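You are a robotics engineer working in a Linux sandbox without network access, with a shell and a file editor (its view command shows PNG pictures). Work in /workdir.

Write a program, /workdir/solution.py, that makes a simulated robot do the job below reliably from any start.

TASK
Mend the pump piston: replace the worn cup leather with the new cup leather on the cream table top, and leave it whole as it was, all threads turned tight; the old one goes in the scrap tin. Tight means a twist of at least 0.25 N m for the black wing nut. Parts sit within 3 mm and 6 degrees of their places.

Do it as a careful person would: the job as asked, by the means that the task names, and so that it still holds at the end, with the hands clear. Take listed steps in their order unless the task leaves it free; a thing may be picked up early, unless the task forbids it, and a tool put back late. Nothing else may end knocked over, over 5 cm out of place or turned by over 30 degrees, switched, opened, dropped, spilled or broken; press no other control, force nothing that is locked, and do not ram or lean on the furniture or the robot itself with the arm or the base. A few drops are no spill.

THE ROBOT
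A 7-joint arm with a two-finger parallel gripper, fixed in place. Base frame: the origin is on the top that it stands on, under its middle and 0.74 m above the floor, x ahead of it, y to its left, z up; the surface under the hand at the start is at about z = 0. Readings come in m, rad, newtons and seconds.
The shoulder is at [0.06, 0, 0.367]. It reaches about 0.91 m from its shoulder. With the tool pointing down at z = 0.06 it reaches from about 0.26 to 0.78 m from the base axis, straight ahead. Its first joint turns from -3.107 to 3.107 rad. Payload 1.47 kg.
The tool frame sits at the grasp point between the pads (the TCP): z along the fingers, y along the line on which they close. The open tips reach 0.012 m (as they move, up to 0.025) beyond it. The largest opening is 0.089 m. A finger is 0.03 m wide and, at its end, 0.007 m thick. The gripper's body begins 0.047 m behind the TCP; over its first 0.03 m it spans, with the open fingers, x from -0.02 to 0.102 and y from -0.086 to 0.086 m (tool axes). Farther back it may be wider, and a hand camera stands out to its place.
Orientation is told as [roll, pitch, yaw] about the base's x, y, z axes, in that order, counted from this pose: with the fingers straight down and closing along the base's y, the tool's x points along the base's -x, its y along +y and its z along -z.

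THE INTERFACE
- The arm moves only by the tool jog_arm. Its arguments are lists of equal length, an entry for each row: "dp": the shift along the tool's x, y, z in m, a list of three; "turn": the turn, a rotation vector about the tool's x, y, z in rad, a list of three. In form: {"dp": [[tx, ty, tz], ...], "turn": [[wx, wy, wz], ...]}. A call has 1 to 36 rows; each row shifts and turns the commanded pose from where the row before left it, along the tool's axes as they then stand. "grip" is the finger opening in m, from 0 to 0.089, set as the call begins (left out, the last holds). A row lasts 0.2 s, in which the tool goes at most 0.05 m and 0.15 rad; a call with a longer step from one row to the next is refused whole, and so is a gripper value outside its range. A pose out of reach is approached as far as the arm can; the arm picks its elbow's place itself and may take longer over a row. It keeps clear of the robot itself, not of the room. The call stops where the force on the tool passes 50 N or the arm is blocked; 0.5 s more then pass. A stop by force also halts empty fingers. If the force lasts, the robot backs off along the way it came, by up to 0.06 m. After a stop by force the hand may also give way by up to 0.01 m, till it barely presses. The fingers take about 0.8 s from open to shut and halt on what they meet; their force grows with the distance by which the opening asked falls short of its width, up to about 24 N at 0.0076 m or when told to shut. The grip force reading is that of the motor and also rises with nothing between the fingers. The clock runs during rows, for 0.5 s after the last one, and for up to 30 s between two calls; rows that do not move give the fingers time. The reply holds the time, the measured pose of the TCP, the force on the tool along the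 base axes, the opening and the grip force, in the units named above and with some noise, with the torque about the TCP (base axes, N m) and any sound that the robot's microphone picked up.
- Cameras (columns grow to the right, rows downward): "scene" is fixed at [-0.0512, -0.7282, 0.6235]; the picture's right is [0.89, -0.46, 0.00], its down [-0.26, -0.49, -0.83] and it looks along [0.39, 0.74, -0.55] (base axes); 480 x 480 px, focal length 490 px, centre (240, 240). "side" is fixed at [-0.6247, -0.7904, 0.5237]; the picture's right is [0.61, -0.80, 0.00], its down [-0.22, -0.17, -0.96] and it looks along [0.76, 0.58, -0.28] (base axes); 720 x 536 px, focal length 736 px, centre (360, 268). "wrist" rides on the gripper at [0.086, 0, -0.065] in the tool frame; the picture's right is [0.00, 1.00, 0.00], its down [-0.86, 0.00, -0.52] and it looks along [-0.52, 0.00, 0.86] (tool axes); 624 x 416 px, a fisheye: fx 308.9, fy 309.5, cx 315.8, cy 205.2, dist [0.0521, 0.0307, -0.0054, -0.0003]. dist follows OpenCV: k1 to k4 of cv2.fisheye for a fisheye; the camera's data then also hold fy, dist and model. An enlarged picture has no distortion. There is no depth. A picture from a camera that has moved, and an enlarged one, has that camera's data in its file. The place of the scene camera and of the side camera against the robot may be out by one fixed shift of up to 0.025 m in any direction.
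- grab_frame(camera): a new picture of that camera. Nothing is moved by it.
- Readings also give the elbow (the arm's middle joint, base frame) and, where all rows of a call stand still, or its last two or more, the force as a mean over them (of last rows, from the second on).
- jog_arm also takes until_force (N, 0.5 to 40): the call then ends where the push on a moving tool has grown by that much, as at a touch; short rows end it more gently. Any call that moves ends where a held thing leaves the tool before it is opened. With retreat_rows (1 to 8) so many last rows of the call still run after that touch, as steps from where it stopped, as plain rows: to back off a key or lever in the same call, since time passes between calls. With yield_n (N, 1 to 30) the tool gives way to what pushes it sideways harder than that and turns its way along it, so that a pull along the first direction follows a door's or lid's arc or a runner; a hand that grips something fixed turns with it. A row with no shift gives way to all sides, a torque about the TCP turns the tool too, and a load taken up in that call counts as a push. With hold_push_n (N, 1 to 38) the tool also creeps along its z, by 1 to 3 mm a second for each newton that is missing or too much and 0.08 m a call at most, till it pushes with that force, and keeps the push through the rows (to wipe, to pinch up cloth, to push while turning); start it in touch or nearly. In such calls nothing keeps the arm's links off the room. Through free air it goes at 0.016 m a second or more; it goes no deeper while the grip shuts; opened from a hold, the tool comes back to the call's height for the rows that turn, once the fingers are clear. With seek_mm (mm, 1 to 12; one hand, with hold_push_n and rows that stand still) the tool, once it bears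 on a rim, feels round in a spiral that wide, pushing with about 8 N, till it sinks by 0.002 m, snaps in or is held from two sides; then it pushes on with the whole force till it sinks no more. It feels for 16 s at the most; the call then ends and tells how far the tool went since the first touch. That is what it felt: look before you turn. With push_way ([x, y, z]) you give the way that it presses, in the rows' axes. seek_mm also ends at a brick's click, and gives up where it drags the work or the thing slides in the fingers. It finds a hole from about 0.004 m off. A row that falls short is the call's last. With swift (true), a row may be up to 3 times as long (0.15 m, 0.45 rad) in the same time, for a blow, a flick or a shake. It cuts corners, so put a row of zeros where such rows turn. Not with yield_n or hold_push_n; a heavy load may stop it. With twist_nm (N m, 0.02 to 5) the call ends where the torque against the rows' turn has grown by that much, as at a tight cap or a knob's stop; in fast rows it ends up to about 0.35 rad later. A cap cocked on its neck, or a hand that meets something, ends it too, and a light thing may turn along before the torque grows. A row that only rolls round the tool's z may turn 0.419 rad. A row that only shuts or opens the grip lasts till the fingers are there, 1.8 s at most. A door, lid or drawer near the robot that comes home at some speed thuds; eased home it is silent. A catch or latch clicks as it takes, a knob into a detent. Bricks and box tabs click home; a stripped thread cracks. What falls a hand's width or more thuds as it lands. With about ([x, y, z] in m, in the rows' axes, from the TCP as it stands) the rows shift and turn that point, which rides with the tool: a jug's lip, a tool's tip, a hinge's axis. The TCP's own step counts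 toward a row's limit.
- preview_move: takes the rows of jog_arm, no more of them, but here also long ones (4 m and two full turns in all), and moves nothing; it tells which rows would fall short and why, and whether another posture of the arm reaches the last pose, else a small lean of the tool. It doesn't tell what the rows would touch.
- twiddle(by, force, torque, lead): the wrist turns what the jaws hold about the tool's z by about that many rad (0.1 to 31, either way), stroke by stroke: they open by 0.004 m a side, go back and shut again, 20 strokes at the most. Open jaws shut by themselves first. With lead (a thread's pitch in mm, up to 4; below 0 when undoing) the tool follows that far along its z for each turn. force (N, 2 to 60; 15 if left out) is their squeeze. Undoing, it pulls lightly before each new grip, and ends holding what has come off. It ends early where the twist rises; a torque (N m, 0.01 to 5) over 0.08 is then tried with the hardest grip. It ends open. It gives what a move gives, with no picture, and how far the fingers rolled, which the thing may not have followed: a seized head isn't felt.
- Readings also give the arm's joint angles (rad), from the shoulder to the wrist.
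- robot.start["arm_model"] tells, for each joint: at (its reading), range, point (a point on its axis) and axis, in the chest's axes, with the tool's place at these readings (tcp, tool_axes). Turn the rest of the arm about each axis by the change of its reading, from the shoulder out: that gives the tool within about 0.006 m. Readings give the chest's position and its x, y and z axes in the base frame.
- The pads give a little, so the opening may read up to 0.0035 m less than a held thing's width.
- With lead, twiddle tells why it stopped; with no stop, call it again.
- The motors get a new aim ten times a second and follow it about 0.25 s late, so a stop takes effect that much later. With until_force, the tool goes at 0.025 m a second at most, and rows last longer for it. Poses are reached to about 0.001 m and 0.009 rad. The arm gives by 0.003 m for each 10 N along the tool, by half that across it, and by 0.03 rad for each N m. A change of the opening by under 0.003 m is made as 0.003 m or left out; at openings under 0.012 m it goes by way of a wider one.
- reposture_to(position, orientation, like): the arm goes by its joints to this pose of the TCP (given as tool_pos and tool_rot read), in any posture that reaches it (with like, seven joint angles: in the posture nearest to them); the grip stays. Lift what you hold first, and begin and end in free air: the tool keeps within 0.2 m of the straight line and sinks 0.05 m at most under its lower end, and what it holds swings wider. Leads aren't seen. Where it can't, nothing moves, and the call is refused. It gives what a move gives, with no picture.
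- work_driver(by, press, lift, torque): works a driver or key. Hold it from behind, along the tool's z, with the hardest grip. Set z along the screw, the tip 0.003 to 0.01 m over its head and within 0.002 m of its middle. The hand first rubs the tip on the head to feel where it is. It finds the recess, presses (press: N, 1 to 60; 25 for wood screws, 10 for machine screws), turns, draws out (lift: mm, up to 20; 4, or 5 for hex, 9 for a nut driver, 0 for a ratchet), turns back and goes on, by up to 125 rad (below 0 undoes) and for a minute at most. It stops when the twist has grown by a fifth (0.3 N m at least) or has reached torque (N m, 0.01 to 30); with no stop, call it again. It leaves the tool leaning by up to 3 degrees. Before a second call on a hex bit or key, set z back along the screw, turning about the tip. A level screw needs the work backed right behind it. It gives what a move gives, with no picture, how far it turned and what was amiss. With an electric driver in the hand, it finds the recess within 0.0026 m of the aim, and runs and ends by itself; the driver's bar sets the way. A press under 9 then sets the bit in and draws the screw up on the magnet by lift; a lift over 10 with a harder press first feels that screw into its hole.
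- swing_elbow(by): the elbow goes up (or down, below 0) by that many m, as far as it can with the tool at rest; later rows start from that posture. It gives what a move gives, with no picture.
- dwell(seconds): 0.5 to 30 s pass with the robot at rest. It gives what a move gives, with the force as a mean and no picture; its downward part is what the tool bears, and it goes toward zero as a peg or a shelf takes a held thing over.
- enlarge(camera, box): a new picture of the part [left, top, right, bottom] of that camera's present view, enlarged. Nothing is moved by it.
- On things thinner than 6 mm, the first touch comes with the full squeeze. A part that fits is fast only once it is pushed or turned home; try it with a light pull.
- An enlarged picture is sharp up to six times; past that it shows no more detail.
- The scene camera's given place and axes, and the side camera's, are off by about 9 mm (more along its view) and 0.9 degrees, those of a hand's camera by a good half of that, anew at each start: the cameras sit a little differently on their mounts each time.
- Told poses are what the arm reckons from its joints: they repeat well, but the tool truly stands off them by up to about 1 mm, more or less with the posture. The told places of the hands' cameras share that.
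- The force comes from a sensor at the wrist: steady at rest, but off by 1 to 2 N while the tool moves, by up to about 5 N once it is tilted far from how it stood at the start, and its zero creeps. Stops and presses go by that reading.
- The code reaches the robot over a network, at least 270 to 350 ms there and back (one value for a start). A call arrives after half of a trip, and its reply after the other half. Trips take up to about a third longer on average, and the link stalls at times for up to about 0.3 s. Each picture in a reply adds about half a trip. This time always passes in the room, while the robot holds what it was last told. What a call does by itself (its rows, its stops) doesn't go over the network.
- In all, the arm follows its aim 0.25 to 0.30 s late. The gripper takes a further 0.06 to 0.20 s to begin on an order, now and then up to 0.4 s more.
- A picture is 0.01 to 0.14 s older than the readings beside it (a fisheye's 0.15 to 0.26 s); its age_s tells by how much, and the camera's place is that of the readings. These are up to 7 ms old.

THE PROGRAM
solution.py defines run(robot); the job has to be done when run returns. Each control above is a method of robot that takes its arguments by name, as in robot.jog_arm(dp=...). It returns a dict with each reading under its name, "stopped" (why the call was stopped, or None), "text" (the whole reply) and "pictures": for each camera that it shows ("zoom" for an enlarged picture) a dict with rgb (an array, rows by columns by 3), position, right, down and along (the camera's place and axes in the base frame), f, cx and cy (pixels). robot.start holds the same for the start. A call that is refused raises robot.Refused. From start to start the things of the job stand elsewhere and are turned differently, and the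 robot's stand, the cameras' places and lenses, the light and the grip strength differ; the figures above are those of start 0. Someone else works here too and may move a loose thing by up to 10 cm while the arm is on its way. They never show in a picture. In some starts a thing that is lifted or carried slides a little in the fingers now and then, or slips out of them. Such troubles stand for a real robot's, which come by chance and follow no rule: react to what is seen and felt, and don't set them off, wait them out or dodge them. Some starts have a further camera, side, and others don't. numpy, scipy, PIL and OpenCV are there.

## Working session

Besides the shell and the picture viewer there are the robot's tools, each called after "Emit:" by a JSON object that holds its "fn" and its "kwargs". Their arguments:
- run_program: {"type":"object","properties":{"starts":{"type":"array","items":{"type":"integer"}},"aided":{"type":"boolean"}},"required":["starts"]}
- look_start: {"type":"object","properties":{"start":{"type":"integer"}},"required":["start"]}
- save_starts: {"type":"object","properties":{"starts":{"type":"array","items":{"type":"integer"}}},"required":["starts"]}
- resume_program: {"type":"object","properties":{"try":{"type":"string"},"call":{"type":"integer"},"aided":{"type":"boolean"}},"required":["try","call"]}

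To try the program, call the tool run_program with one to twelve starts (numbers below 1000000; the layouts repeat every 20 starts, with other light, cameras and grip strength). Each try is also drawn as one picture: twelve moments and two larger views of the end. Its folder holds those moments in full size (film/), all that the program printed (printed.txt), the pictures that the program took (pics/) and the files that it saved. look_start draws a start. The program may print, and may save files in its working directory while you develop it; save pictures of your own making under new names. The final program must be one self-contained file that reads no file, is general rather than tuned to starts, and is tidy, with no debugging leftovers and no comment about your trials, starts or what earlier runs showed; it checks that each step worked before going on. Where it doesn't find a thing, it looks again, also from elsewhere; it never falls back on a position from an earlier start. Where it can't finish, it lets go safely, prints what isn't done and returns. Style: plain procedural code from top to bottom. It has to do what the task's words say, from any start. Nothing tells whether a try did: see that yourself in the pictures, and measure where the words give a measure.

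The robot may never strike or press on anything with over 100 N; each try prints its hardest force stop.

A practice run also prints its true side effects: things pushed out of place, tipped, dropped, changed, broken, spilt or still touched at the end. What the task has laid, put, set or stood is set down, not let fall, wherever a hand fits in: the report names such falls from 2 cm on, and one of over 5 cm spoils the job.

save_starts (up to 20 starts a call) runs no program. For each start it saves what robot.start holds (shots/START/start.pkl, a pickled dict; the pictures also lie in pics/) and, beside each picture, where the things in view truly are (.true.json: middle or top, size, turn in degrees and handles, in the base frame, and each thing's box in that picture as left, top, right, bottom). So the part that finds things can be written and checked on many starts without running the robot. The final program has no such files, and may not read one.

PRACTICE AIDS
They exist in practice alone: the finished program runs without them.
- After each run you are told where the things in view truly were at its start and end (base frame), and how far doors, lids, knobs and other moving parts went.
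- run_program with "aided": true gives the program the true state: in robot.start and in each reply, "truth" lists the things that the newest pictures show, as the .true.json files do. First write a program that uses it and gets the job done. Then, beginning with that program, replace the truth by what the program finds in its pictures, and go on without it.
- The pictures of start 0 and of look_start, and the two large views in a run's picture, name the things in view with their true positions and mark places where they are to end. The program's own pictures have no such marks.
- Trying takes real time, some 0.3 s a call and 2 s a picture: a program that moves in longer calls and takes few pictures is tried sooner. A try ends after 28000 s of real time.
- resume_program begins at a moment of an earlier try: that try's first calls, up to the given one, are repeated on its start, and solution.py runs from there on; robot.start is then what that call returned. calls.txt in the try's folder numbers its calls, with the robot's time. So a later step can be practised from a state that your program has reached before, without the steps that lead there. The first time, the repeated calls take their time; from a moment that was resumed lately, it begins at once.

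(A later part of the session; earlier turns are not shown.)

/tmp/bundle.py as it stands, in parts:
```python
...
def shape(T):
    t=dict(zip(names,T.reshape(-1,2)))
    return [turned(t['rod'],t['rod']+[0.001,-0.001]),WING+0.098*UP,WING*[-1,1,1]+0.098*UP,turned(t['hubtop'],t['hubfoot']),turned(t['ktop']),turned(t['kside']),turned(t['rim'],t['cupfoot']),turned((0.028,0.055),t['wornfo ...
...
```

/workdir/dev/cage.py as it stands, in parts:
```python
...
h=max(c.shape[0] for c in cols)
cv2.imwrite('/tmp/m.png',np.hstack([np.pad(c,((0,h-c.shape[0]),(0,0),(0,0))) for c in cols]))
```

Emit:
{"fn": "run_program", "kwargs": {"starts": [406,400,402,403,407,409,411,354], "aided": true}}

```text
start 406: the program ran to its end; ended at 869 s after 381 calls; force stops 0; side effects: none; picture: runs/050_start406/film.png
truly, at the start (base frame, m): valve cage middle [0.39, -0.15, 0.028], turned -90.0 degrees; cup leather middle [0.425, -0.055, 0.008], turned -100.0 degrees; brass spacer middle [0.39, -0.15, 0.057], turned -90.0 degrees; cup leather middle [0.39, -0.15, 0.077], turned -90.0 degrees; iron keeper middle [0.39, -0.15, 0.086], turned -90.0 degrees; black wing nut middle [0.39, -0.15, 0.108], turned -90.0 degrees; worn cup leather middle [0.39, -0.15, 0.048], turned -90.0 degrees; scrap tin top [0.271, 0.211, 0.004], turned -73.0 degrees; pump piston leaflet middle [0.62, -0.003, 0.133], turned -81.0 degrees
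truly, at the end (base frame, m): valve cage middle [0.39, -0.15, 0.028], turned -90.0 degrees; cup leather middle [0.39, -0.15, 0.047], turned 121.0 degrees; brass spacer middle [0.39, -0.15, 0.057], turned -124.0 degrees; cup leather middle [0.39, -0.15, 0.077], turned -94.0 degrees; iron keeper middle [0.391, -0.15, 0.086], turned -160.0 degrees; black wing nut middle [0.39, -0.15, 0.108], turned 18.0 degrees; worn cup leather middle [0.271, 0.21, 0.012], turned 73.0 degrees; scrap tin top [0.271, 0.211, 0.004], turned -73.0 degrees; pump piston leaflet middle [0.62, -0.003, 0.133], turned -81.0 degrees
The piston is mended.
t 868.7

start 400: the program ran to its end; ended at 963 s after 437 calls; force stops 0; side effects: none; picture: runs/050_start400/film.png
truly, at the start (base frame, m): valve cage middle [0.34, -0.25, 0.028], turned -90.0 degrees; cup leather middle [0.221, -0.172, 0.008], turned 17.0 degrees; brass spacer middle [0.34, -0.25, 0.057], turned -90.0 degrees; cup leather middle [0.34, -0.25, 0.077], turned -90.0 degrees; iron keeper middle [0.34, -0.25, 0.086], turned -90.0 degrees; black wing nut middle [0.34, -0.25, 0.108], turned -90.0 degrees; worn cup leather middle [0.34, -0.25, 0.048], turned -90.0 degrees; scrap tin top [0.242, 0.02, 0.004], turned -86.0 degrees
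truly, at the end (base frame, m): valve cage middle [0.34, -0.25, 0.028], turned -90.0 degrees; cup leather middle [0.341, -0.251, 0.047], turned -68.0 degrees; brass spacer middle [0.341, -0.25, 0.057], turned -87.0 degrees; cup leather middle [0.339, -0.249, 0.077], turned -84.0 degrees; iron keeper middle [0.341, -0.25, 0.086], turned 32.0 degrees; black wing nut middle [0.34, -0.25, 0.108], turned 20.0 degrees; worn cup leather middle [0.243, 0.019, 0.012], turned -153.0 degrees; scrap tin top [0.243, 0.02, 0.004], turned -86.0 degrees; pump piston leaflet middle [0.558, -0.252, 0.133], turned -97.0 degrees; scrap tin middle [0.243, 0.02, 0.018], turned -86.0 degrees
The piston is mended.
t 963.1

start 402: the program ran to its end; ended at 942 s after 424 calls; force stops 0; side effects: none; picture: runs/050_start402/film.png
truly, at the start (base frame, m): valve cage middle [0.134, -0.276, 0.028], turned -135.0 degrees; cup leather middle [0.229, -0.119, 0.008], turned 87.0 degrees; brass spacer middle [0.134, -0.276, 0.057], turned -135.0 degrees; cup leather middle [0.134, -0.276, 0.077], turned -135.0 degrees; iron keeper middle [0.134, -0.276, 0.086], turned -135.0 degrees; black wing nut middle [0.134, -0.276, 0.108], turned -135.0 degrees; worn cup leather middle [0.134, -0.276, 0.048], turned -135.0 degrees; scrap tin top [0.328, 0.055, 0.004], turned -131.0 degrees; scrap tin middle [0.328, 0.055, 0.018], turned -131.0 degrees; pump handle middle [0.661, 0.095, 0.012], turned -135.0 degrees; pump piston leaflet middle [0.309, -0.44, 0.133], turned -134.0 degrees
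truly, at the end (base frame, m): valve cage middle [0.134, -0.275, 0.028], turned -134.0 degrees; cup leather middle [0.134, -0.276, 0.047], turned -87.0 degrees; brass spacer middle [0.134, -0.276, 0.057], turned 71.0 degrees; cup leather middle [0.135, -0.276, 0.077], turned -38.0 degrees; iron keeper middle [0.135, -0.276, 0.086], turned -135.0 degrees; black wing nut middle [0.134, -0.276, 0.108], turned -15.0 degrees; worn cup leather middle [0.328, 0.055, 0.012], turned 40.0 degrees; scrap tin top [0.328, 0.055, 0.004], turned -131.0 degrees; pump piston leaflet middle [0.311, -0.441, 0.133], turned -134.0 degrees
The piston is mended.
t 941.4

start 403: the program ran to its end; ended at 560 s after 241 calls; force stops 0; side effects: gal leather worn was dropped, not set down; picture: runs/050_start403/film.png
truly, at the start (base frame, m): valve cage middle [0.39, -0.1, 0.028], turned -90.0 degrees; cup leather middle [0.288, -0.109, 0.008], turned -36.0 degrees; brass spacer middle [0.39, -0.1, 0.057], turned -90.0 degrees; cup leather middle [0.39, -0.1, 0.077], turned -90.0 degrees; iron keeper middle [0.39, -0.1, 0.086], turned -90.0 degrees; black wing nut middle [0.39, -0.1, 0.108], turned -90.0 degrees; worn cup leather middle [0.39, -0.1, 0.048], turned -90.0 degrees; scrap tin top [0.335, 0.213, 0.004], turned -63.0 degrees; tallow pot middle [0.39, -0.53, 0.031], turned -90.0 degrees
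truly, at the end (base frame, m): valve cage middle [0.39, -0.1, 0.028], turned -90.0 degrees; cup leather middle [0.288, -0.109, 0.008], turned -36.0 degrees; brass spacer middle [0.192, -0.258, 0.013], turned -48.0 degrees; cup leather middle [0.419, -0.333, 0.008], turned -31.0 degrees; iron keeper middle [0.317, -0.239, 0.012], turned -27.0 degrees; black wing nut middle [0.427, 0.055, 0.01], turned 66.0 degrees; worn cup leather middle [0.449, -0.108, 0.013], turned 158.0 degrees; scrap tin top [0.335, 0.213, 0.004], turned -63.0 degrees; pump piston leaflet middle [0.587, -0.057, 0.133], turned -102.0 degrees; scrap tin middle [0.335, 0.213, 0.018], turned -63.0 degrees
Stopped: the worn leather was not found. Not done: worn leather put in the scrap tin; new leather fitted; brass spacer fitted; upper leather fitted; iron keeper fitted; wing nut screwed on tight
t 560.1

start 407: the program ran to its end; ended at 653 s after 221 calls; force stops 0; side effects: gal piston nut on the floor; picture: runs/050_start407/film.png
truly, at the start (base frame, m): valve cage middle [0.34, 0.35, 0.028], turned -90.0 degrees; cup leather middle [0.347, 0.252, 0.008], turned 12.0 degrees; brass spacer middle [0.34, 0.35, 0.057], turned -90.0 degrees; cup leather middle [0.34, 0.35, 0.077], turned -90.0 degrees; iron keeper middle [0.34, 0.35, 0.086], turned -90.0 degrees; black wing nut middle [0.34, 0.35, 0.108], turned -90.0 degrees; worn cup leather middle [0.34, 0.35, 0.048], turned -90.0 degrees; scrap tin top [0.225, 0.621, 0.004], turned -96.0 degrees; tallow pot middle [0.34, -0.08, 0.031], turned -90.0 degrees
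truly, at the end (base frame, m): valve cage middle [0.34, 0.35, 0.028], turned -90.0 degrees; cup leather middle [0.347, 0.252, 0.008], turned 12.0 degrees; brass spacer middle [0.34, 0.35, 0.057], turned -90.0 degrees; cup leather middle [0.34, 0.35, 0.078], turned -90.0 degrees; iron keeper middle [0.34, 0.35, 0.086], turned -90.0 degrees; black wing nut middle [0.41, 0.028, -0.73], turned 100.0 degrees; worn cup leather middle [0.34, 0.35, 0.048], turned -90.0 degrees; scrap tin top [0.225, 0.621, 0.004], turned -96.0 degrees; pump barrel middle [0.64, -0.05, 0.13], turned -90.0 degrees
Stopped: the wing nut was not found. Not done: wing nut taken off; iron keeper taken off; upper leather taken off; brass spacer taken off; worn leather put in the scrap tin; new leather fitted; brass spacer fitted; upper leather fitted; iron keeper fitted; wing nut screwed on tight
t 652.7

start 409: the program ran to its end; ended at 887 s after 372 calls; force stops 0; side effects: none; picture: runs/050_start409/film.png
truly, at the start (base frame, m): valve cage middle [0.559, 0.007, 0.028], turned -135.0 degrees; cup leather middle [0.474, -0.1, 0.008], turned -78.0 degrees; brass spacer middle [0.559, 0.007, 0.057], turned -135.0 degrees; cup leather middle [0.559, 0.007, 0.077], turned -135.0 degrees; iron keeper middle [0.559, 0.007, 0.086], turned -135.0 degrees; black wing nut middle [0.559, 0.007, 0.108], turned -135.0 degrees; worn cup leather middle [0.559, 0.007, 0.048], turned -135.0 degrees; scrap tin top [0.697, 0.257, 0.004], turned -134.0 degrees; tallow pot middle [0.254, -0.297, 0.031], turned -135.0 degrees; pump barrel middle [0.488, -0.488, 0.13], turned -135.0 degrees
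truly, at the end (base frame, m): valve cage middle [0.559, 0.007, 0.028], turned -135.0 degrees; cup leather middle [0.558, 0.006, 0.047], turned 30.0 degrees; brass spacer middle [0.558, 0.007, 0.057], turned -136.0 degrees; cup leather middle [0.559, 0.007, 0.077], turned -135.0 degrees; iron keeper middle [0.559, 0.006, 0.086], turned -30.0 degrees; black wing nut middle [0.559, 0.007, 0.108], turned -120.0 degrees; worn cup leather middle [0.7, 0.257, 0.012], turned 62.0 degrees; scrap tin top [0.697, 0.257, 0.004], turned -134.0 degrees; pump piston leaflet middle [0.866, 0.022, 0.133], turned -128.0 degrees; scrap tin middle [0.697, 0.257, 0.018], turned -134.0 degrees
The piston is mended.
t 887.2

start 411: the program ran to its end; ended at 798 s after 356 calls; force stops 0; side effects: none; picture: runs/050_start411/film.png
truly, at the start (base frame, m): valve cage middle [0.3, -0.39, 0.028], turned -180.0 degrees; cup leather middle [0.079, -0.373, 0.008], turned -171.0 degrees; brass spacer middle [0.3, -0.39, 0.057], turned -180.0 degrees; cup leather middle [0.3, -0.39, 0.077], turned -180.0 degrees; iron keeper middle [0.3, -0.39, 0.086], turned -180.0 degrees; black wing nut middle [0.3, -0.39, 0.108], turned -180.0 degrees; worn cup leather middle [0.3, -0.39, 0.048], turned -180.0 degrees; scrap tin top [0.613, -0.286, 0.004], turned 143.0 degrees
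truly, at the end (base frame, m): valve cage middle [0.3, -0.39, 0.028], turned 180.0 degrees; cup leather middle [0.3, -0.39, 0.047], turned -43.0 degrees; brass spacer middle [0.3, -0.39, 0.057], turned -63.0 degrees; cup leather middle [0.3, -0.391, 0.077], turned 177.0 degrees; iron keeper middle [0.3, -0.39, 0.086], turned 180.0 degrees; black wing nut middle [0.3, -0.39, 0.108], turned -175.0 degrees; worn cup leather middle [0.613, -0.285, 0.012], turned -7.0 degrees; scrap tin top [0.613, -0.286, 0.004], turned 143.0 degrees; pump piston leaflet middle [0.441, -0.642, 0.133], turned 167.0 degrees
The piston is mended.
t 798.1

start 354: the program ran to its end; ended at 1502 s after 564 calls; force stops 0; side effects: none; picture: runs/050_start354/film.png
truly, at the start (base frame, m): valve cage middle [0.629, -0.078, 0.028], turned -45.0 degrees; cup leather middle [0.812, -0.117, 0.008], turned -83.0 degrees; brass spacer middle [0.629, -0.078, 0.057], turned -45.0 degrees; cup leather middle [0.629, -0.078, 0.077], turned -45.0 degrees; iron keeper middle [0.629, -0.078, 0.086], turned -45.0 degrees; black wing nut middle [0.629, -0.078, 0.108], turned -45.0 degrees; worn cup leather middle [0.629, -0.078, 0.048], turned -45.0 degrees; scrap tin top [0.325, 0.162, 0.004], turned -16.0 degrees
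truly, at the end (base frame, m): valve cage middle [0.63, -0.077, 0.028], turned -46.0 degrees; cup leather middle [0.89, -0.174, 0.008], turned -83.0 degrees; brass spacer middle [0.347, -0.044, 0.013], turned 97.0 degrees; cup leather middle [0.446, -0.14, 0.008], turned 35.0 degrees; iron keeper middle [0.49, -0.021, 0.012], turned 32.0 degrees; black wing nut middle [0.567, -0.215, 0.01], turned -46.0 degrees; worn cup leather middle [0.325, 0.162, 0.012], turned 106.0 degrees; scrap tin top [0.325, 0.162, 0.004], turned -16.0 degrees; pump barrel middle [1.124, -0.149, 0.13], turned -45.0 degrees; tallow pot middle [0.933, -0.382, 0.031], turned -45.0 degrees
Stopped: the new leather could not be put in its place. Not done: new leather fitted; brass spacer fitted; upper leather fitted; iron keeper fitted; wing nut screwed on tight
t 1501.9
```

```bash
cd /workdir && cp dev/main.py solution.py; grep FUMBLE runs/050*/log.txt | cut -c10-70; python3 dev/summ.py 050 | cut -c1-700; python3 dev/brief.py 050_start403 165 241 all | sed 's/ q \[[^]]*\]//' | cut -c1-170 | grep -v "^<look\|^>" | head -90
```

```text
start354/log.txt:      FUMBLE brass spacer 0.0112561438250250
start400/log.txt:      FUMBLE worn leather 0.0099256206838878
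start400/log.txt:      FUMBLE iron keeper 0.01019115343353752
start402/log.txt:      FUMBLE brass spacer 0.0080988922051968
start402/log.txt:      FUMBLE upper leather 0.005400255729701
start403/log.txt:      FUMBLE worn leather 0.0106815310016353
start406/log.txt:      FUMBLE brass spacer 0.0026855827324311
start406/log.txt:      FUMBLE iron keeper 0.00300404429989613
start407/log.txt:      FUMBLE wing nut 0.002993398686804572
start409/log.txt:      FUMBLE iron keeper 0.01188678031115392
start409/log.txt:      FUMBLE new leather 0.00547143551709878
start411/log.txt:      FUMBLE brass spacer 0.0038554775687515
start411/log.txt:      FUMBLE new leather 0.00556287353638362
050_start354 seeks 0 | #153 heard: thud; #154 !look_on_rod brass^; #154 !look_at brass^; #161 !pick_up brass^; #220 !pick_up newv; #223 !look_at newv; #227 !look_at newv; #229 !look_on_rod newv; #229 !look_at newv; #245 short; #255 !pick_up newv; #258 short; #268 !pick_up newv; #271 !look_on_rod newv ...
050_start400 seeks 3 | #181 !look_on_rod worn^; #181 !look_at worn^; #206 !look_at worn^; #220 FORCE; #221 !set_down worn^; #221 !put_in_tin worn^; #312 !slide_onto_rod ironv; #313 !look_on_rod ironv; #313 !look_at ironv; #320 !pick_up ironv; #331 !slide_onto_rod ironv 
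050_start402 seeks 5 | #125 DROP iron^; #126 !set_down iron^; #126 !park iron^; #166 !look_on_rod brass^; #166 !look_at brass^; #284 heard: thud; #284 !slide_onto_rod upperv; #285 !look_on_rod upperv; #285 !look_at upperv; #325 DROP ironv 
050_start403 seeks 0 | #107 DROP wing^; #107 heard: thud; #108 !set_down wing^; #108 !park wing^; #184 heard: thud; #187 !look_on_rod worn^; #187 !look_at worn^; #191 !look_at worn^; #193 !look_on_rod worn^; #193 !look_at worn^; #206 !look_at worn^; #210 !look_at worn^; #212 !look_at worn^; #214 !look_at worn^ ...
050_start406 seeks 6 | #155 !look_on_rod brass^; #155 !look_at brass^; #263 !slide_onto_rod ironv; #264 !look_on_rod ironv; #264 !look_at ironv; #274 !slide_onto_rod ironv 
050_start407 seeks 0 | #103 !look_on_rod wing^; #103 !look_at wing^; #107 !look_at wing^; #109 !look_at wing^; #124 !set_down wing^; #133 !set_down wing^; #147 !look_at wing^; #164 heard: thud, thud, thud; #170 !look_at wing^; #174 !look_on_rod wing^; #174 !look_at wing^; #188 !look_at wing^; #191 !look_at wing^; #193 !look_at wing^ ...
050_start409 seeks 5 | #114 heard: thud; #115 !look_on_rod iron^; #115 !look_at iron^; #211 heard: thud; #211 !slide_onto_rod newv; #212 !look_on_rod newv; #212 !look_at newv 
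050_start411 seeks 1 | #144 heard: thud; #145 !look_on_rod brass^; #145 !look_at brass^; #190 !pick_up newv; #193 !look_at newv; #207 heard: thud; #207 !slide_onto_rod newv; #208 !look_on_rod newv; #208 !look_at newv 
#165 9  [0.1911 -0.2591 0.1786] [-0.003 0.0 2.037] F [0.4 0.1 -2.4] w 0.0448
#166 4  [0.1909 -0.258 0.0817] [-0.003 0.007 2.048] F [0.4 -0.1 -2.1] w 0.0448
#167 13 {uf4} [0.1924 -0.2586 0.036] [-0.002 0.005 2.039] F [0.0 0.0 -2.5] w 0.0448 STOP row 12: touch
#168 2 {grip: 0.066} [0.1923 -0.2586 0.0359] [-0.002 0.005 2.039] F [-0.15 0.08 -0.44] w 0.0655
#169 5  [0.1919 -0.2583 0.1802] [0.004 0.003 2.04] F [-0.1 -0.1 0.0] w 0.0655
<set_down True
#170 2  [0.1919 -0.2583 0.18] [0.004 0.002 2.04] F [-0.1 0.0 0.1] w 0.0655
FIT #171 [0.1926, -0.259, 0.013] tilt 0.00 ang 0.000 score 0.90 (brass spacer, [0.192, -0.258, 0.013], -48.0, 0)
#172 20  [0.3354 0.2135 0.2218] [0.003 0.004 -2.33] F [0.3 0.0 0.5] w 0.0655
FIT #173 [0.3358, 0.2138, 0.0175] tilt 0.00 ang 2.047 score 0.89 (scrap tin, [0.335, 0.213, 0.018], -63.0, 0)
#174 22  [0.3901 -0.1006 0.1791] [-0.004 0.0 1.274] F [0.1 0.1 0.5] w 0.0655
FIT #175 [0.3903, -0.1006, 0.0487] tilt 0.00 ang 0.000 score 0.72 (worn cup leather, [0.39, -0.1, 0.048], -90.0, 0)
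#176 2 {grip: 0.072} [0.3909 -0.0997 0.1805] [0.008 -0.004 1.276] F [0.0 0.1 0.2] w 0.0716
#177 3  [0.3903 -0.0992 0.105] [0.002 0.0 1.278] F [0.2 0.1 0.1] w 0.0716
#178 8 {uf4} [0.391 -0.1006 0.0713] [0.0 0.0 1.278] F [0.0 0.0 0.2] w 0.0716
#179 2  [0.3909 -0.1008 0.0704] [0.0 0.0 1.278] F [0.2 -0.1 0.4] w 0.0716
#180 2  [0.3906 -0.0998 0.0713] [0.0 0.0 1.278] F [0.3 -0.3 0.3] w 0.0716
#181 2 {grip: 0.0} [0.3908 -0.0995 0.0718] [-0.003 0.005 1.278] F [-0.23 0.15 2.19] w 0.0508
<take_hold True foot [0.0003, 0.0, 0.0231] lean 0.005
<pick_up True
#182 4  [0.3899 -0.0995 0.1795] [-0.003 0.005 1.278] F [-0.1 0.0 -0.3] w 0.0504
FUMBLE worn leather 0.010681531001635321
#183 2  [0.4 -0.1038 0.179] [-0.003 0.005 1.276] F [0.0 0.3 0.0] w 0.0504
#184 2 {grip: 0.072} [0.3999 -0.1037 0.179] [-0.003 0.005 1.278] F [-0.12 0.37 0.1] w 0.0716  heard: thud
#185 22  [0.3367 0.2145 0.2211] [-0.003 0.002 -2.334] F [-0.1 0.3 0.4] w 0.0716
FIT #186 [0.3359, 0.2134, 0.0175] tilt 0.00 ang 2.046 score 0.89 (scrap tin, [0.335, 0.213, 0.018], -63.0, 0)
#187 22  [0.3906 -0.1013 0.1802] [0.002 -0.004 1.276] F [-0.1 0.3 0.3] w 0.0716
FIT #188 [0.3933, -0.0912, 0.0173] tilt 0.00 ang 0.000 score 0.39 (valve cage, [0.39, -0.1, 0.028], -90.0, 0)
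#189 14 {grip: 0.089} [0.4338 -0.1109 0.3201] [0.004 0.3 2.852] F [-0.2 0.2 -0.2] w 0.0887
<sightings [[0.4407, -0.1139, 0.0]]
#191 5  [0.4131 -0.1146 0.1799] [0.0 0.145 -3.133] F [0.0 0.1 0.0] w 0.0887
FIT #192 [0.4502, -0.1077, 0.0112] tilt 0.15 ang 0.477 score 0.65 (worn cup leather, [0.449, -0.108, 0.013], 158.0, 167)
#193 16  [0.3912 -0.1004 0.1799] [-0.011 -0.002 1.278] F [0.1 0.3 0.0] w 0.0887
FIT #194 [0.3933, -0.0914, 0.0181] tilt 0.00 ang 0.000 score 0.39 (valve cage, [0.39, -0.1, 0.028], -90.0, 0)
#195 5  [0.3915 -0.1 0.3201] [0.002 0.0 1.277] F [0.0 0.4 0.0] w 0.0887
#196 14 {grip: 0.089} [0.1522 -0.4099 0.4205] [0.004 0.547 1.792] F [-0.1 0.3 0.2] w 0.0887
#198 8 {grip: 0.089} [0.3766 -0.276 0.4199] [0.002 0.552 2.424] F [0.0 0.2 0.1] w 0.0887
#200 8 {grip: 0.089} [0.4776 -0.0378 0.4204] [-0.004 0.552 3.051] F [-0.3 0.1 0.3] w 0.0887
#202 8 {grip: 0.089} [0.42 0.2161 0.4196] [0.0 0.548 -2.599] F [0.0 0.5 0.5] w 0.0887
#204 8 {grip: 0.089} [0.2241 0.3869 0.4197] [0.007 0.547 -1.974] F [-0.2 -0.1 0.4] w 0.0887
<sightings [[0.832, 0.108, 0.0], [0.44, -0.116, 0.0], [0.836, -0.084, 0.0], [0.816, 0.056, 0.0]]
#206 21  [0.4137 -0.1154 0.1776] [0.0 0.149 -3.133] F [-0.1 0.3 0.2] w 0.0887
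FIT #207 [0.4497, -0.1075, 0.0112] tilt 0.15 ang 0.584 score 0.66 (worn cup leather, [0.449, -0.108, 0.013], 158.0, 167)
#208 5  [0.414 -0.1157 0.3197] [-0.005 0.145 -3.136] F [0.2 0.3 0.2] w 0.0887
#209 12 {uf10} [0.7703 -0.0269 0.32] [-0.002 0.454 2.433] F [0.0 0.5 0.4] w 0.0887
#210 5  [0.769 -0.0272 0.1796] [0.002 0.448 2.433] F [-0.1 -0.1 0.3] w 0.0887
FIT #211 [0.8266, -0.0661, 0.0282] tilt 1.50 ang 1.567 score 0.71 (worn cup leather, [0.449, -0.108, 0.013], 158.0, 167)
#212 8 {uf10} [0.7607 0.0513 0.1807] [-0.003 0.297 -3.068] F [-0.2 0.1 0.2] w 0.0887
FIT #213 [0.8131, 0.0685, 0.028] tilt 1.57 ang 4.713 score 0.56 (black wing nut, [0.427, 0.055, 0.01], 66.0, 0)
#214 6  [0.7594 0.0595 0.1798] [0.005 0.454 -2.552] F [0.3 0.0 0.6] w 0.0887
FIT #215 [0.8263, 0.1188, 0.0285] tilt 1.65 ang 4.712 score 0.55 (black wing nut, [0.427, 0.055, 0.01], 66.0, 0)
#216 5  [0.7603 0.0597 0.3199] [-0.005 0.45 -2.55] F [-0.2 0.3 0.1] w 0.0887
#217 35 {grip: 0.089} [-0.0055 0.519 0.4175] [0.0 0.55 -1.444] F [0.2 -0.1 0.1] w 0.0887
#219 13 {grip: 0.089} [0.3829 0.4061 0.4208] [0.0 0.555 -2.244] F [-0.3 0.4 0.3] w 0.0887
#221 10 {grip: 0.089} [0.5645 0.1291 0.4214] [0.007 0.546 -2.883] F [0.0 0.2 0.4] w 0.0887
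#223 10 {grip: 0.089} [0.5366 -0.2025 0.4198] [-0.002 0.548 2.737] F [0.1 0.5 0.3] w 0.0887
#225 10 {grip: 0.089} [0.3187 -0.4506 0.4195] [-0.002 0.552 2.093] F [0.0 0.2 0.0] w 0.0887
#227 13 {grip: 0.089} [-0.1084 -0.4899 0.4206] [0.002 0.552 1.237] F [-0.1 0.3 -0.1] w 0.0887
<sightings [[0.82, 0.148, 0.0], [0.82, 0.076, 0.0], [0.436, -0.108, 0.0]]
#229 36 {uf10} [0.6297 -0.1064 0.3358] [0.0 0.339 2.953] F [-0.3 0.4 0.4] w 0.0887
#230 7 {uf10} [0.7641 0.072 0.3215] [0.0 0.304 -3.046] F [-0.1 0.7 0.3] w 0.0887
#231 5  [0.7645 0.0709 0.1802] [0.002 0.298 -3.039] F [0.0 0.7 0.3] w 0.0887
FIT #232 [0.814, 0.0842, 0.028] tilt 1.57 ang 4.725 score 0.51 (black wing nut, [0.427, 0.055, 0.01], 66.0, 0)
#233 8  [0.7684 0.0772 0.1809] [0.002 0.452 -2.196] F [-0.1 0.2 0.1] w 0.0887
#234 0 {by: 0.3} [0.7689 0.0771 0.1802] [0.0 0.45 -2.198] F [0.1 0.2 0.4] w 0.0887
FIT #235 [0.8254, 0.1333, 0.0282] tilt 1.50 ang 1.580 score 0.53 (black wing nut, [0.427, 0.055, 0.01], 66.0, 0)
#236 5  [0.7691 0.0769 0.32] [0.0 0.45 -2.198] F [0.2 0.4 0.5] w 0.0887
#237 23  [0.3904 -0.1007 0.3203] [0.002 -0.003 1.279] F [0.1 0.4 0.2] w 0.0887
#238 5  [0.391 -0.1004 0.1794] [0.0 0.0 1.281] F [0.0 0.5 0.3] w 0.0887
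FIT #239 [0.3933, -0.0929, 0.0206] tilt 0.00 ang 0.000 score 0.38 (valve cage, [0.39, -0.1, 0.028], -90.0, 0)
#240 2 {grip: 0.072} [0.3911 -0.1005 0.1796] [-0.001 0.0 1.281] F [0.04 0.41 0.3] w 0.0716
#241 5  [0.3907 -0.0999 0.3197] [-0.001 0.0 1.281] F [0.3 0.0 0.1] w 0.0716
<stop_safely None
```

```bash
cd /workdir && cat > dev/show.py <<'E'
import sys, cv2, numpy as np
ims=[]
for a in sys.argv[1:]:
    run,ns=a.split(':')
    for n in ns.split(','):
        im=cv2.imread(f'/workdir/runs/{run}/p_{int(n):03d}.png'); h,w=im.shape[:2]; s=320/max(h,w); im=cv2.resize(im,None,fx=s,fy=s,interpolation=cv2.INTER_AREA)
        c=np.zeros((320,320,3),np.uint8); c[:im.shape[0],:im.shape[1]]=im; cv2.putText(c,run[-3:]+' '+n,(4,16),0,0.55,(0,255,255),1); ims.append(c)
k=min(len(ims),5); ims+=[ims[0]*0]*(-len(ims)%k)
cv2.imwrite('/tmp/m.png',np.vstack([np.hstack(ims[i:i+k]) for i in range(0,len(ims),k)]))
E
python3 dev/brief.py 050_start407 108 166 | sed 's/ q \[[^]]*\]//' | cut -c1-150 | grep -v "^<look"; echo; python3 dev/brief.py 050_start400 216 224 all | sed 's/ q \[[^]]*\]//' | cut -c1-190;  echo; python3 dev/brief.py 050_start354 243 256 all | cut -c1-190; python3 dev/show.py 050_start403:190,192,211,213,232
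```

```text
FIT #108 [0.309, 0.3686, 0.0095] tilt 0.00 ang 1.580 score 0.19 (valve cage, [0.34, 0.35, 0.028], -90.0, 0)
FIT #110 [0.338, 0.4074, 0.0112] tilt 2.10 ang 3.193 score 0.37 (valve cage, [0.34, 0.35, 0.028], -90.0, 0)
FIT #112 [0.4076, 0.2997, 0.0093] tilt 2.45 ang 0.815 score 0.74 (black wing nut, [0.408, 0.299, 0.01], -133.0, 141)
<grip_stance [-0.7555, -0.3, 20.0685]
<take_hold True foot [0.0068, 0.0001, 0.0166] lean 2.150
<pick_up True
>set_down [[0.6183, -0.2697, 0.0]]
<set_down False
>set_down [[0.5356, -0.4431, 0.0]]
<set_down False
>set_down [[0.1761, 0.5171, 0.0]]
#141 13 {uf4} [0.1721 0.5001 0.0243] [0.011 0.998 -1.787] F [1.4 -0.3 1.3] w 0.0559 STOP row 11: touch
<set_down True
FIT #148 [0.1785, 0.5364, 0.0099] tilt 2.70 ang 3.048 score 0.45 (black wing nut, [0.18, 0.536, 0.01], -6.0, 141)
<sightings [[0.1781, 0.5351, 0.0], [0.3301, 0.4111, 0.0]]
FIT #152 [0.1781, 0.5359, 0.0093] tilt 2.45 ang 3.035 score 0.74 (black wing nut, [0.18, 0.536, 0.01], -6.0, 141)
<grip_stance [1.4638, -0.45, 8.372]
<take_hold True foot [0.0075, -0.0004, 0.0168] lean 2.007
<pick_up True
>set_down [[0.7096, -0.201, 0.0]]
#163 13 {uf4} [0.6928 -0.1956 0.0241] [-0.004 0.998 2.839] F [0.5 0.3 0.9] w 0.0559 STOP row 12: touch
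<set_down True

#216 5  [0.2114 -0.5557 0.1793] [-0.002 0.002 1.836] F [-0.6 0.0 -0.5] w 0.0508
#217 27  [0.3043 0.0465 0.2209] [-0.006 -0.299 -2.731] F [-0.5 -0.1 -0.3] w 0.0508
FIT #218 [0.2419, 0.02, 0.0175] tilt 0.00 ang 1.641 score 0.89 (scrap tin, [0.242, 0.02, 0.018], -86.0, 0)
>set_down [[0.2419, 0.02, 0.004]]
#219 4  [0.2455 0.0205 0.1797] [0.002 -0.148 -3.03] F [-0.4 0.3 -0.5] w 0.0508
#220 4  [0.2463 0.0194 0.1208] [0.0 -0.158 -3.032] F [-0.5 0.4 -0.5] w 0.0508 STOP row 4: the arm was blocked (arm near the robots body)
#221 3  [0.2466 0.0194 0.1802] [0.0 -0.158 -3.03] F [-0.5 0.1 -0.5] w 0.0508
<set_down False
<put_in_tin False
>set_down [[0.0669, -0.3299, 0.0]]
#222 17  [0.0659 -0.33 0.1797] [0.0 0.002 1.59] F [-0.2 0.0 -0.3] w 0.0508
#223 4  [0.067 -0.3298 0.0757] [0.0 0.002 1.591] F [-0.3 0.1 -0.1] w 0.0508
#224 13 {uf4} [0.0676 -0.3301 0.0302] [0.0 0.002 1.591] F [-0.4 0.1 0.5] w 0.0508 STOP row 11: touch

#243 5  [0.7947 -0.1548 0.18] [0.002 0.452 2.936] F [-0.8 0.3 0.1] w 0.0883 q [-0.0 0.9 -0.2 1.4 0.3 0.5 -0.2]
FIT #244 [0.8902, -0.1743, 0.0075] tilt 0.00 ang 0.000 score 0.89 (cup leather, [0.89, -0.174, 0.008], -83.0, 0)
<grip_stance [-0.2069, 0.45, 93.9294]
#245 4 {uf10 grip: 0.072} [0.8667 -0.1692 0.1798] [0.007 0.448 2.934] F [-0.7 -0.1 0.3] w 0.0716 q [-0.2 1.4 -0.2 0.4 0.3 0.9 -0.0]  out of reach approached as far as the arm can: row 3 (row
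#246 2 {uf10 grip: 0.072} [0.8666 -0.1692 0.1802] [0.007 0.448 2.934] F [-0.6 0.3 0.2] w 0.0716 q [-0.2 1.4 -0.2 0.4 0.3 0.9 -0.0]  out of reach approached as far as the arm can: row 1 (row 
#247 3 {uf10 grip: 0.072} [0.8664 -0.1697 0.1801] [0.007 0.45 2.933] F [-0.7 0.2 0.9] w 0.0716 q [-0.2 1.4 -0.2 0.3 0.3 0.9 -0.0]  out of reach approached as far as the arm can: row 1 (row 1
#248 5 {uf10} [0.865 -0.1696 0.2384] [0.0 0.456 2.929] F [-1.0 0.6 0.1] w 0.0716 q [-0.2 1.3 -0.2 0.3 0.2 1.0 -0.0]  out of reach approached as far as the arm can: row 2 (row 2: the arm is s
#249 6 {uf10} [0.8625 -0.1692 0.2549] [0.0 0.454 2.937] F [-0.7 0.7 0.3] w 0.0716 q [-0.2 1.2 -0.1 0.5 0.1 1.0 -0.0]  out of reach approached as far as the arm can: row 2 (row 2: the arm is 
#250 8 {uf10} [0.8615 -0.169 0.2725] [0.002 0.458 2.929] F [-0.8 0.3 0.2] w 0.0716 q [-0.2 1.2 -0.1 0.4 0.1 1.0 -0.0]  out of reach approached as far as the arm can: row 3 (row 3: the arm is
#251 12 {uf10} [0.4713 -0.0879 0.4204] [-0.002 -0.003 2.937] F [-0.6 0.4 0.1] w 0.0716 q [-0.2 -0.2 0.0 2.0 0.0 1.4 -0.0]
#252 0  [0.4717 -0.0864 0.415] [0.0 -0.003 2.929] F [-0.7 0.2 0.0] w 0.0716 q [-0.2 -0.2 0.0 2.0 0.0 1.3 0.0]
#253 14 {uf10 grip: 0.072} [0.8635 -0.1686 0.1925] [0.0 0.431 2.932] F [-1.5 0.8 0.1] w 0.0716 q [-0.2 1.4 0.0 0.4 -0.0 1.0 0.0]  out of reach approached as far as the arm can: row 13 (row 1
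#254 3 {uf10 grip: 0.072} [0.8639 -0.1688 0.1908] [0.0 0.434 2.932] F [-1.4 0.3 0.5] w 0.0716 q [-0.2 1.4 0.0 0.4 -0.0 0.9 0.0]  out of reach approached as far as the arm can: row 1 (row 1: 
#255 4 {uf10 grip: 0.072} [0.8647 -0.1692 0.1897] [0.0 0.44 2.932] F [-0.6 0.2 0.4] w 0.0716 q [-0.2 1.3 -0.0 0.4 -0.0 0.9 0.0]  out of reach approached as far as the arm can: row 1 (row 1: 
<pick_up False
#256 3 {uf10} [0.8055 -0.1564 0.1806] [0.002 0.449 2.937] F [-0.9 0.2 0.4] w 0.0716 q [-0.2 0.9 0.0 1.3 -0.0 0.5 -0.0]
```

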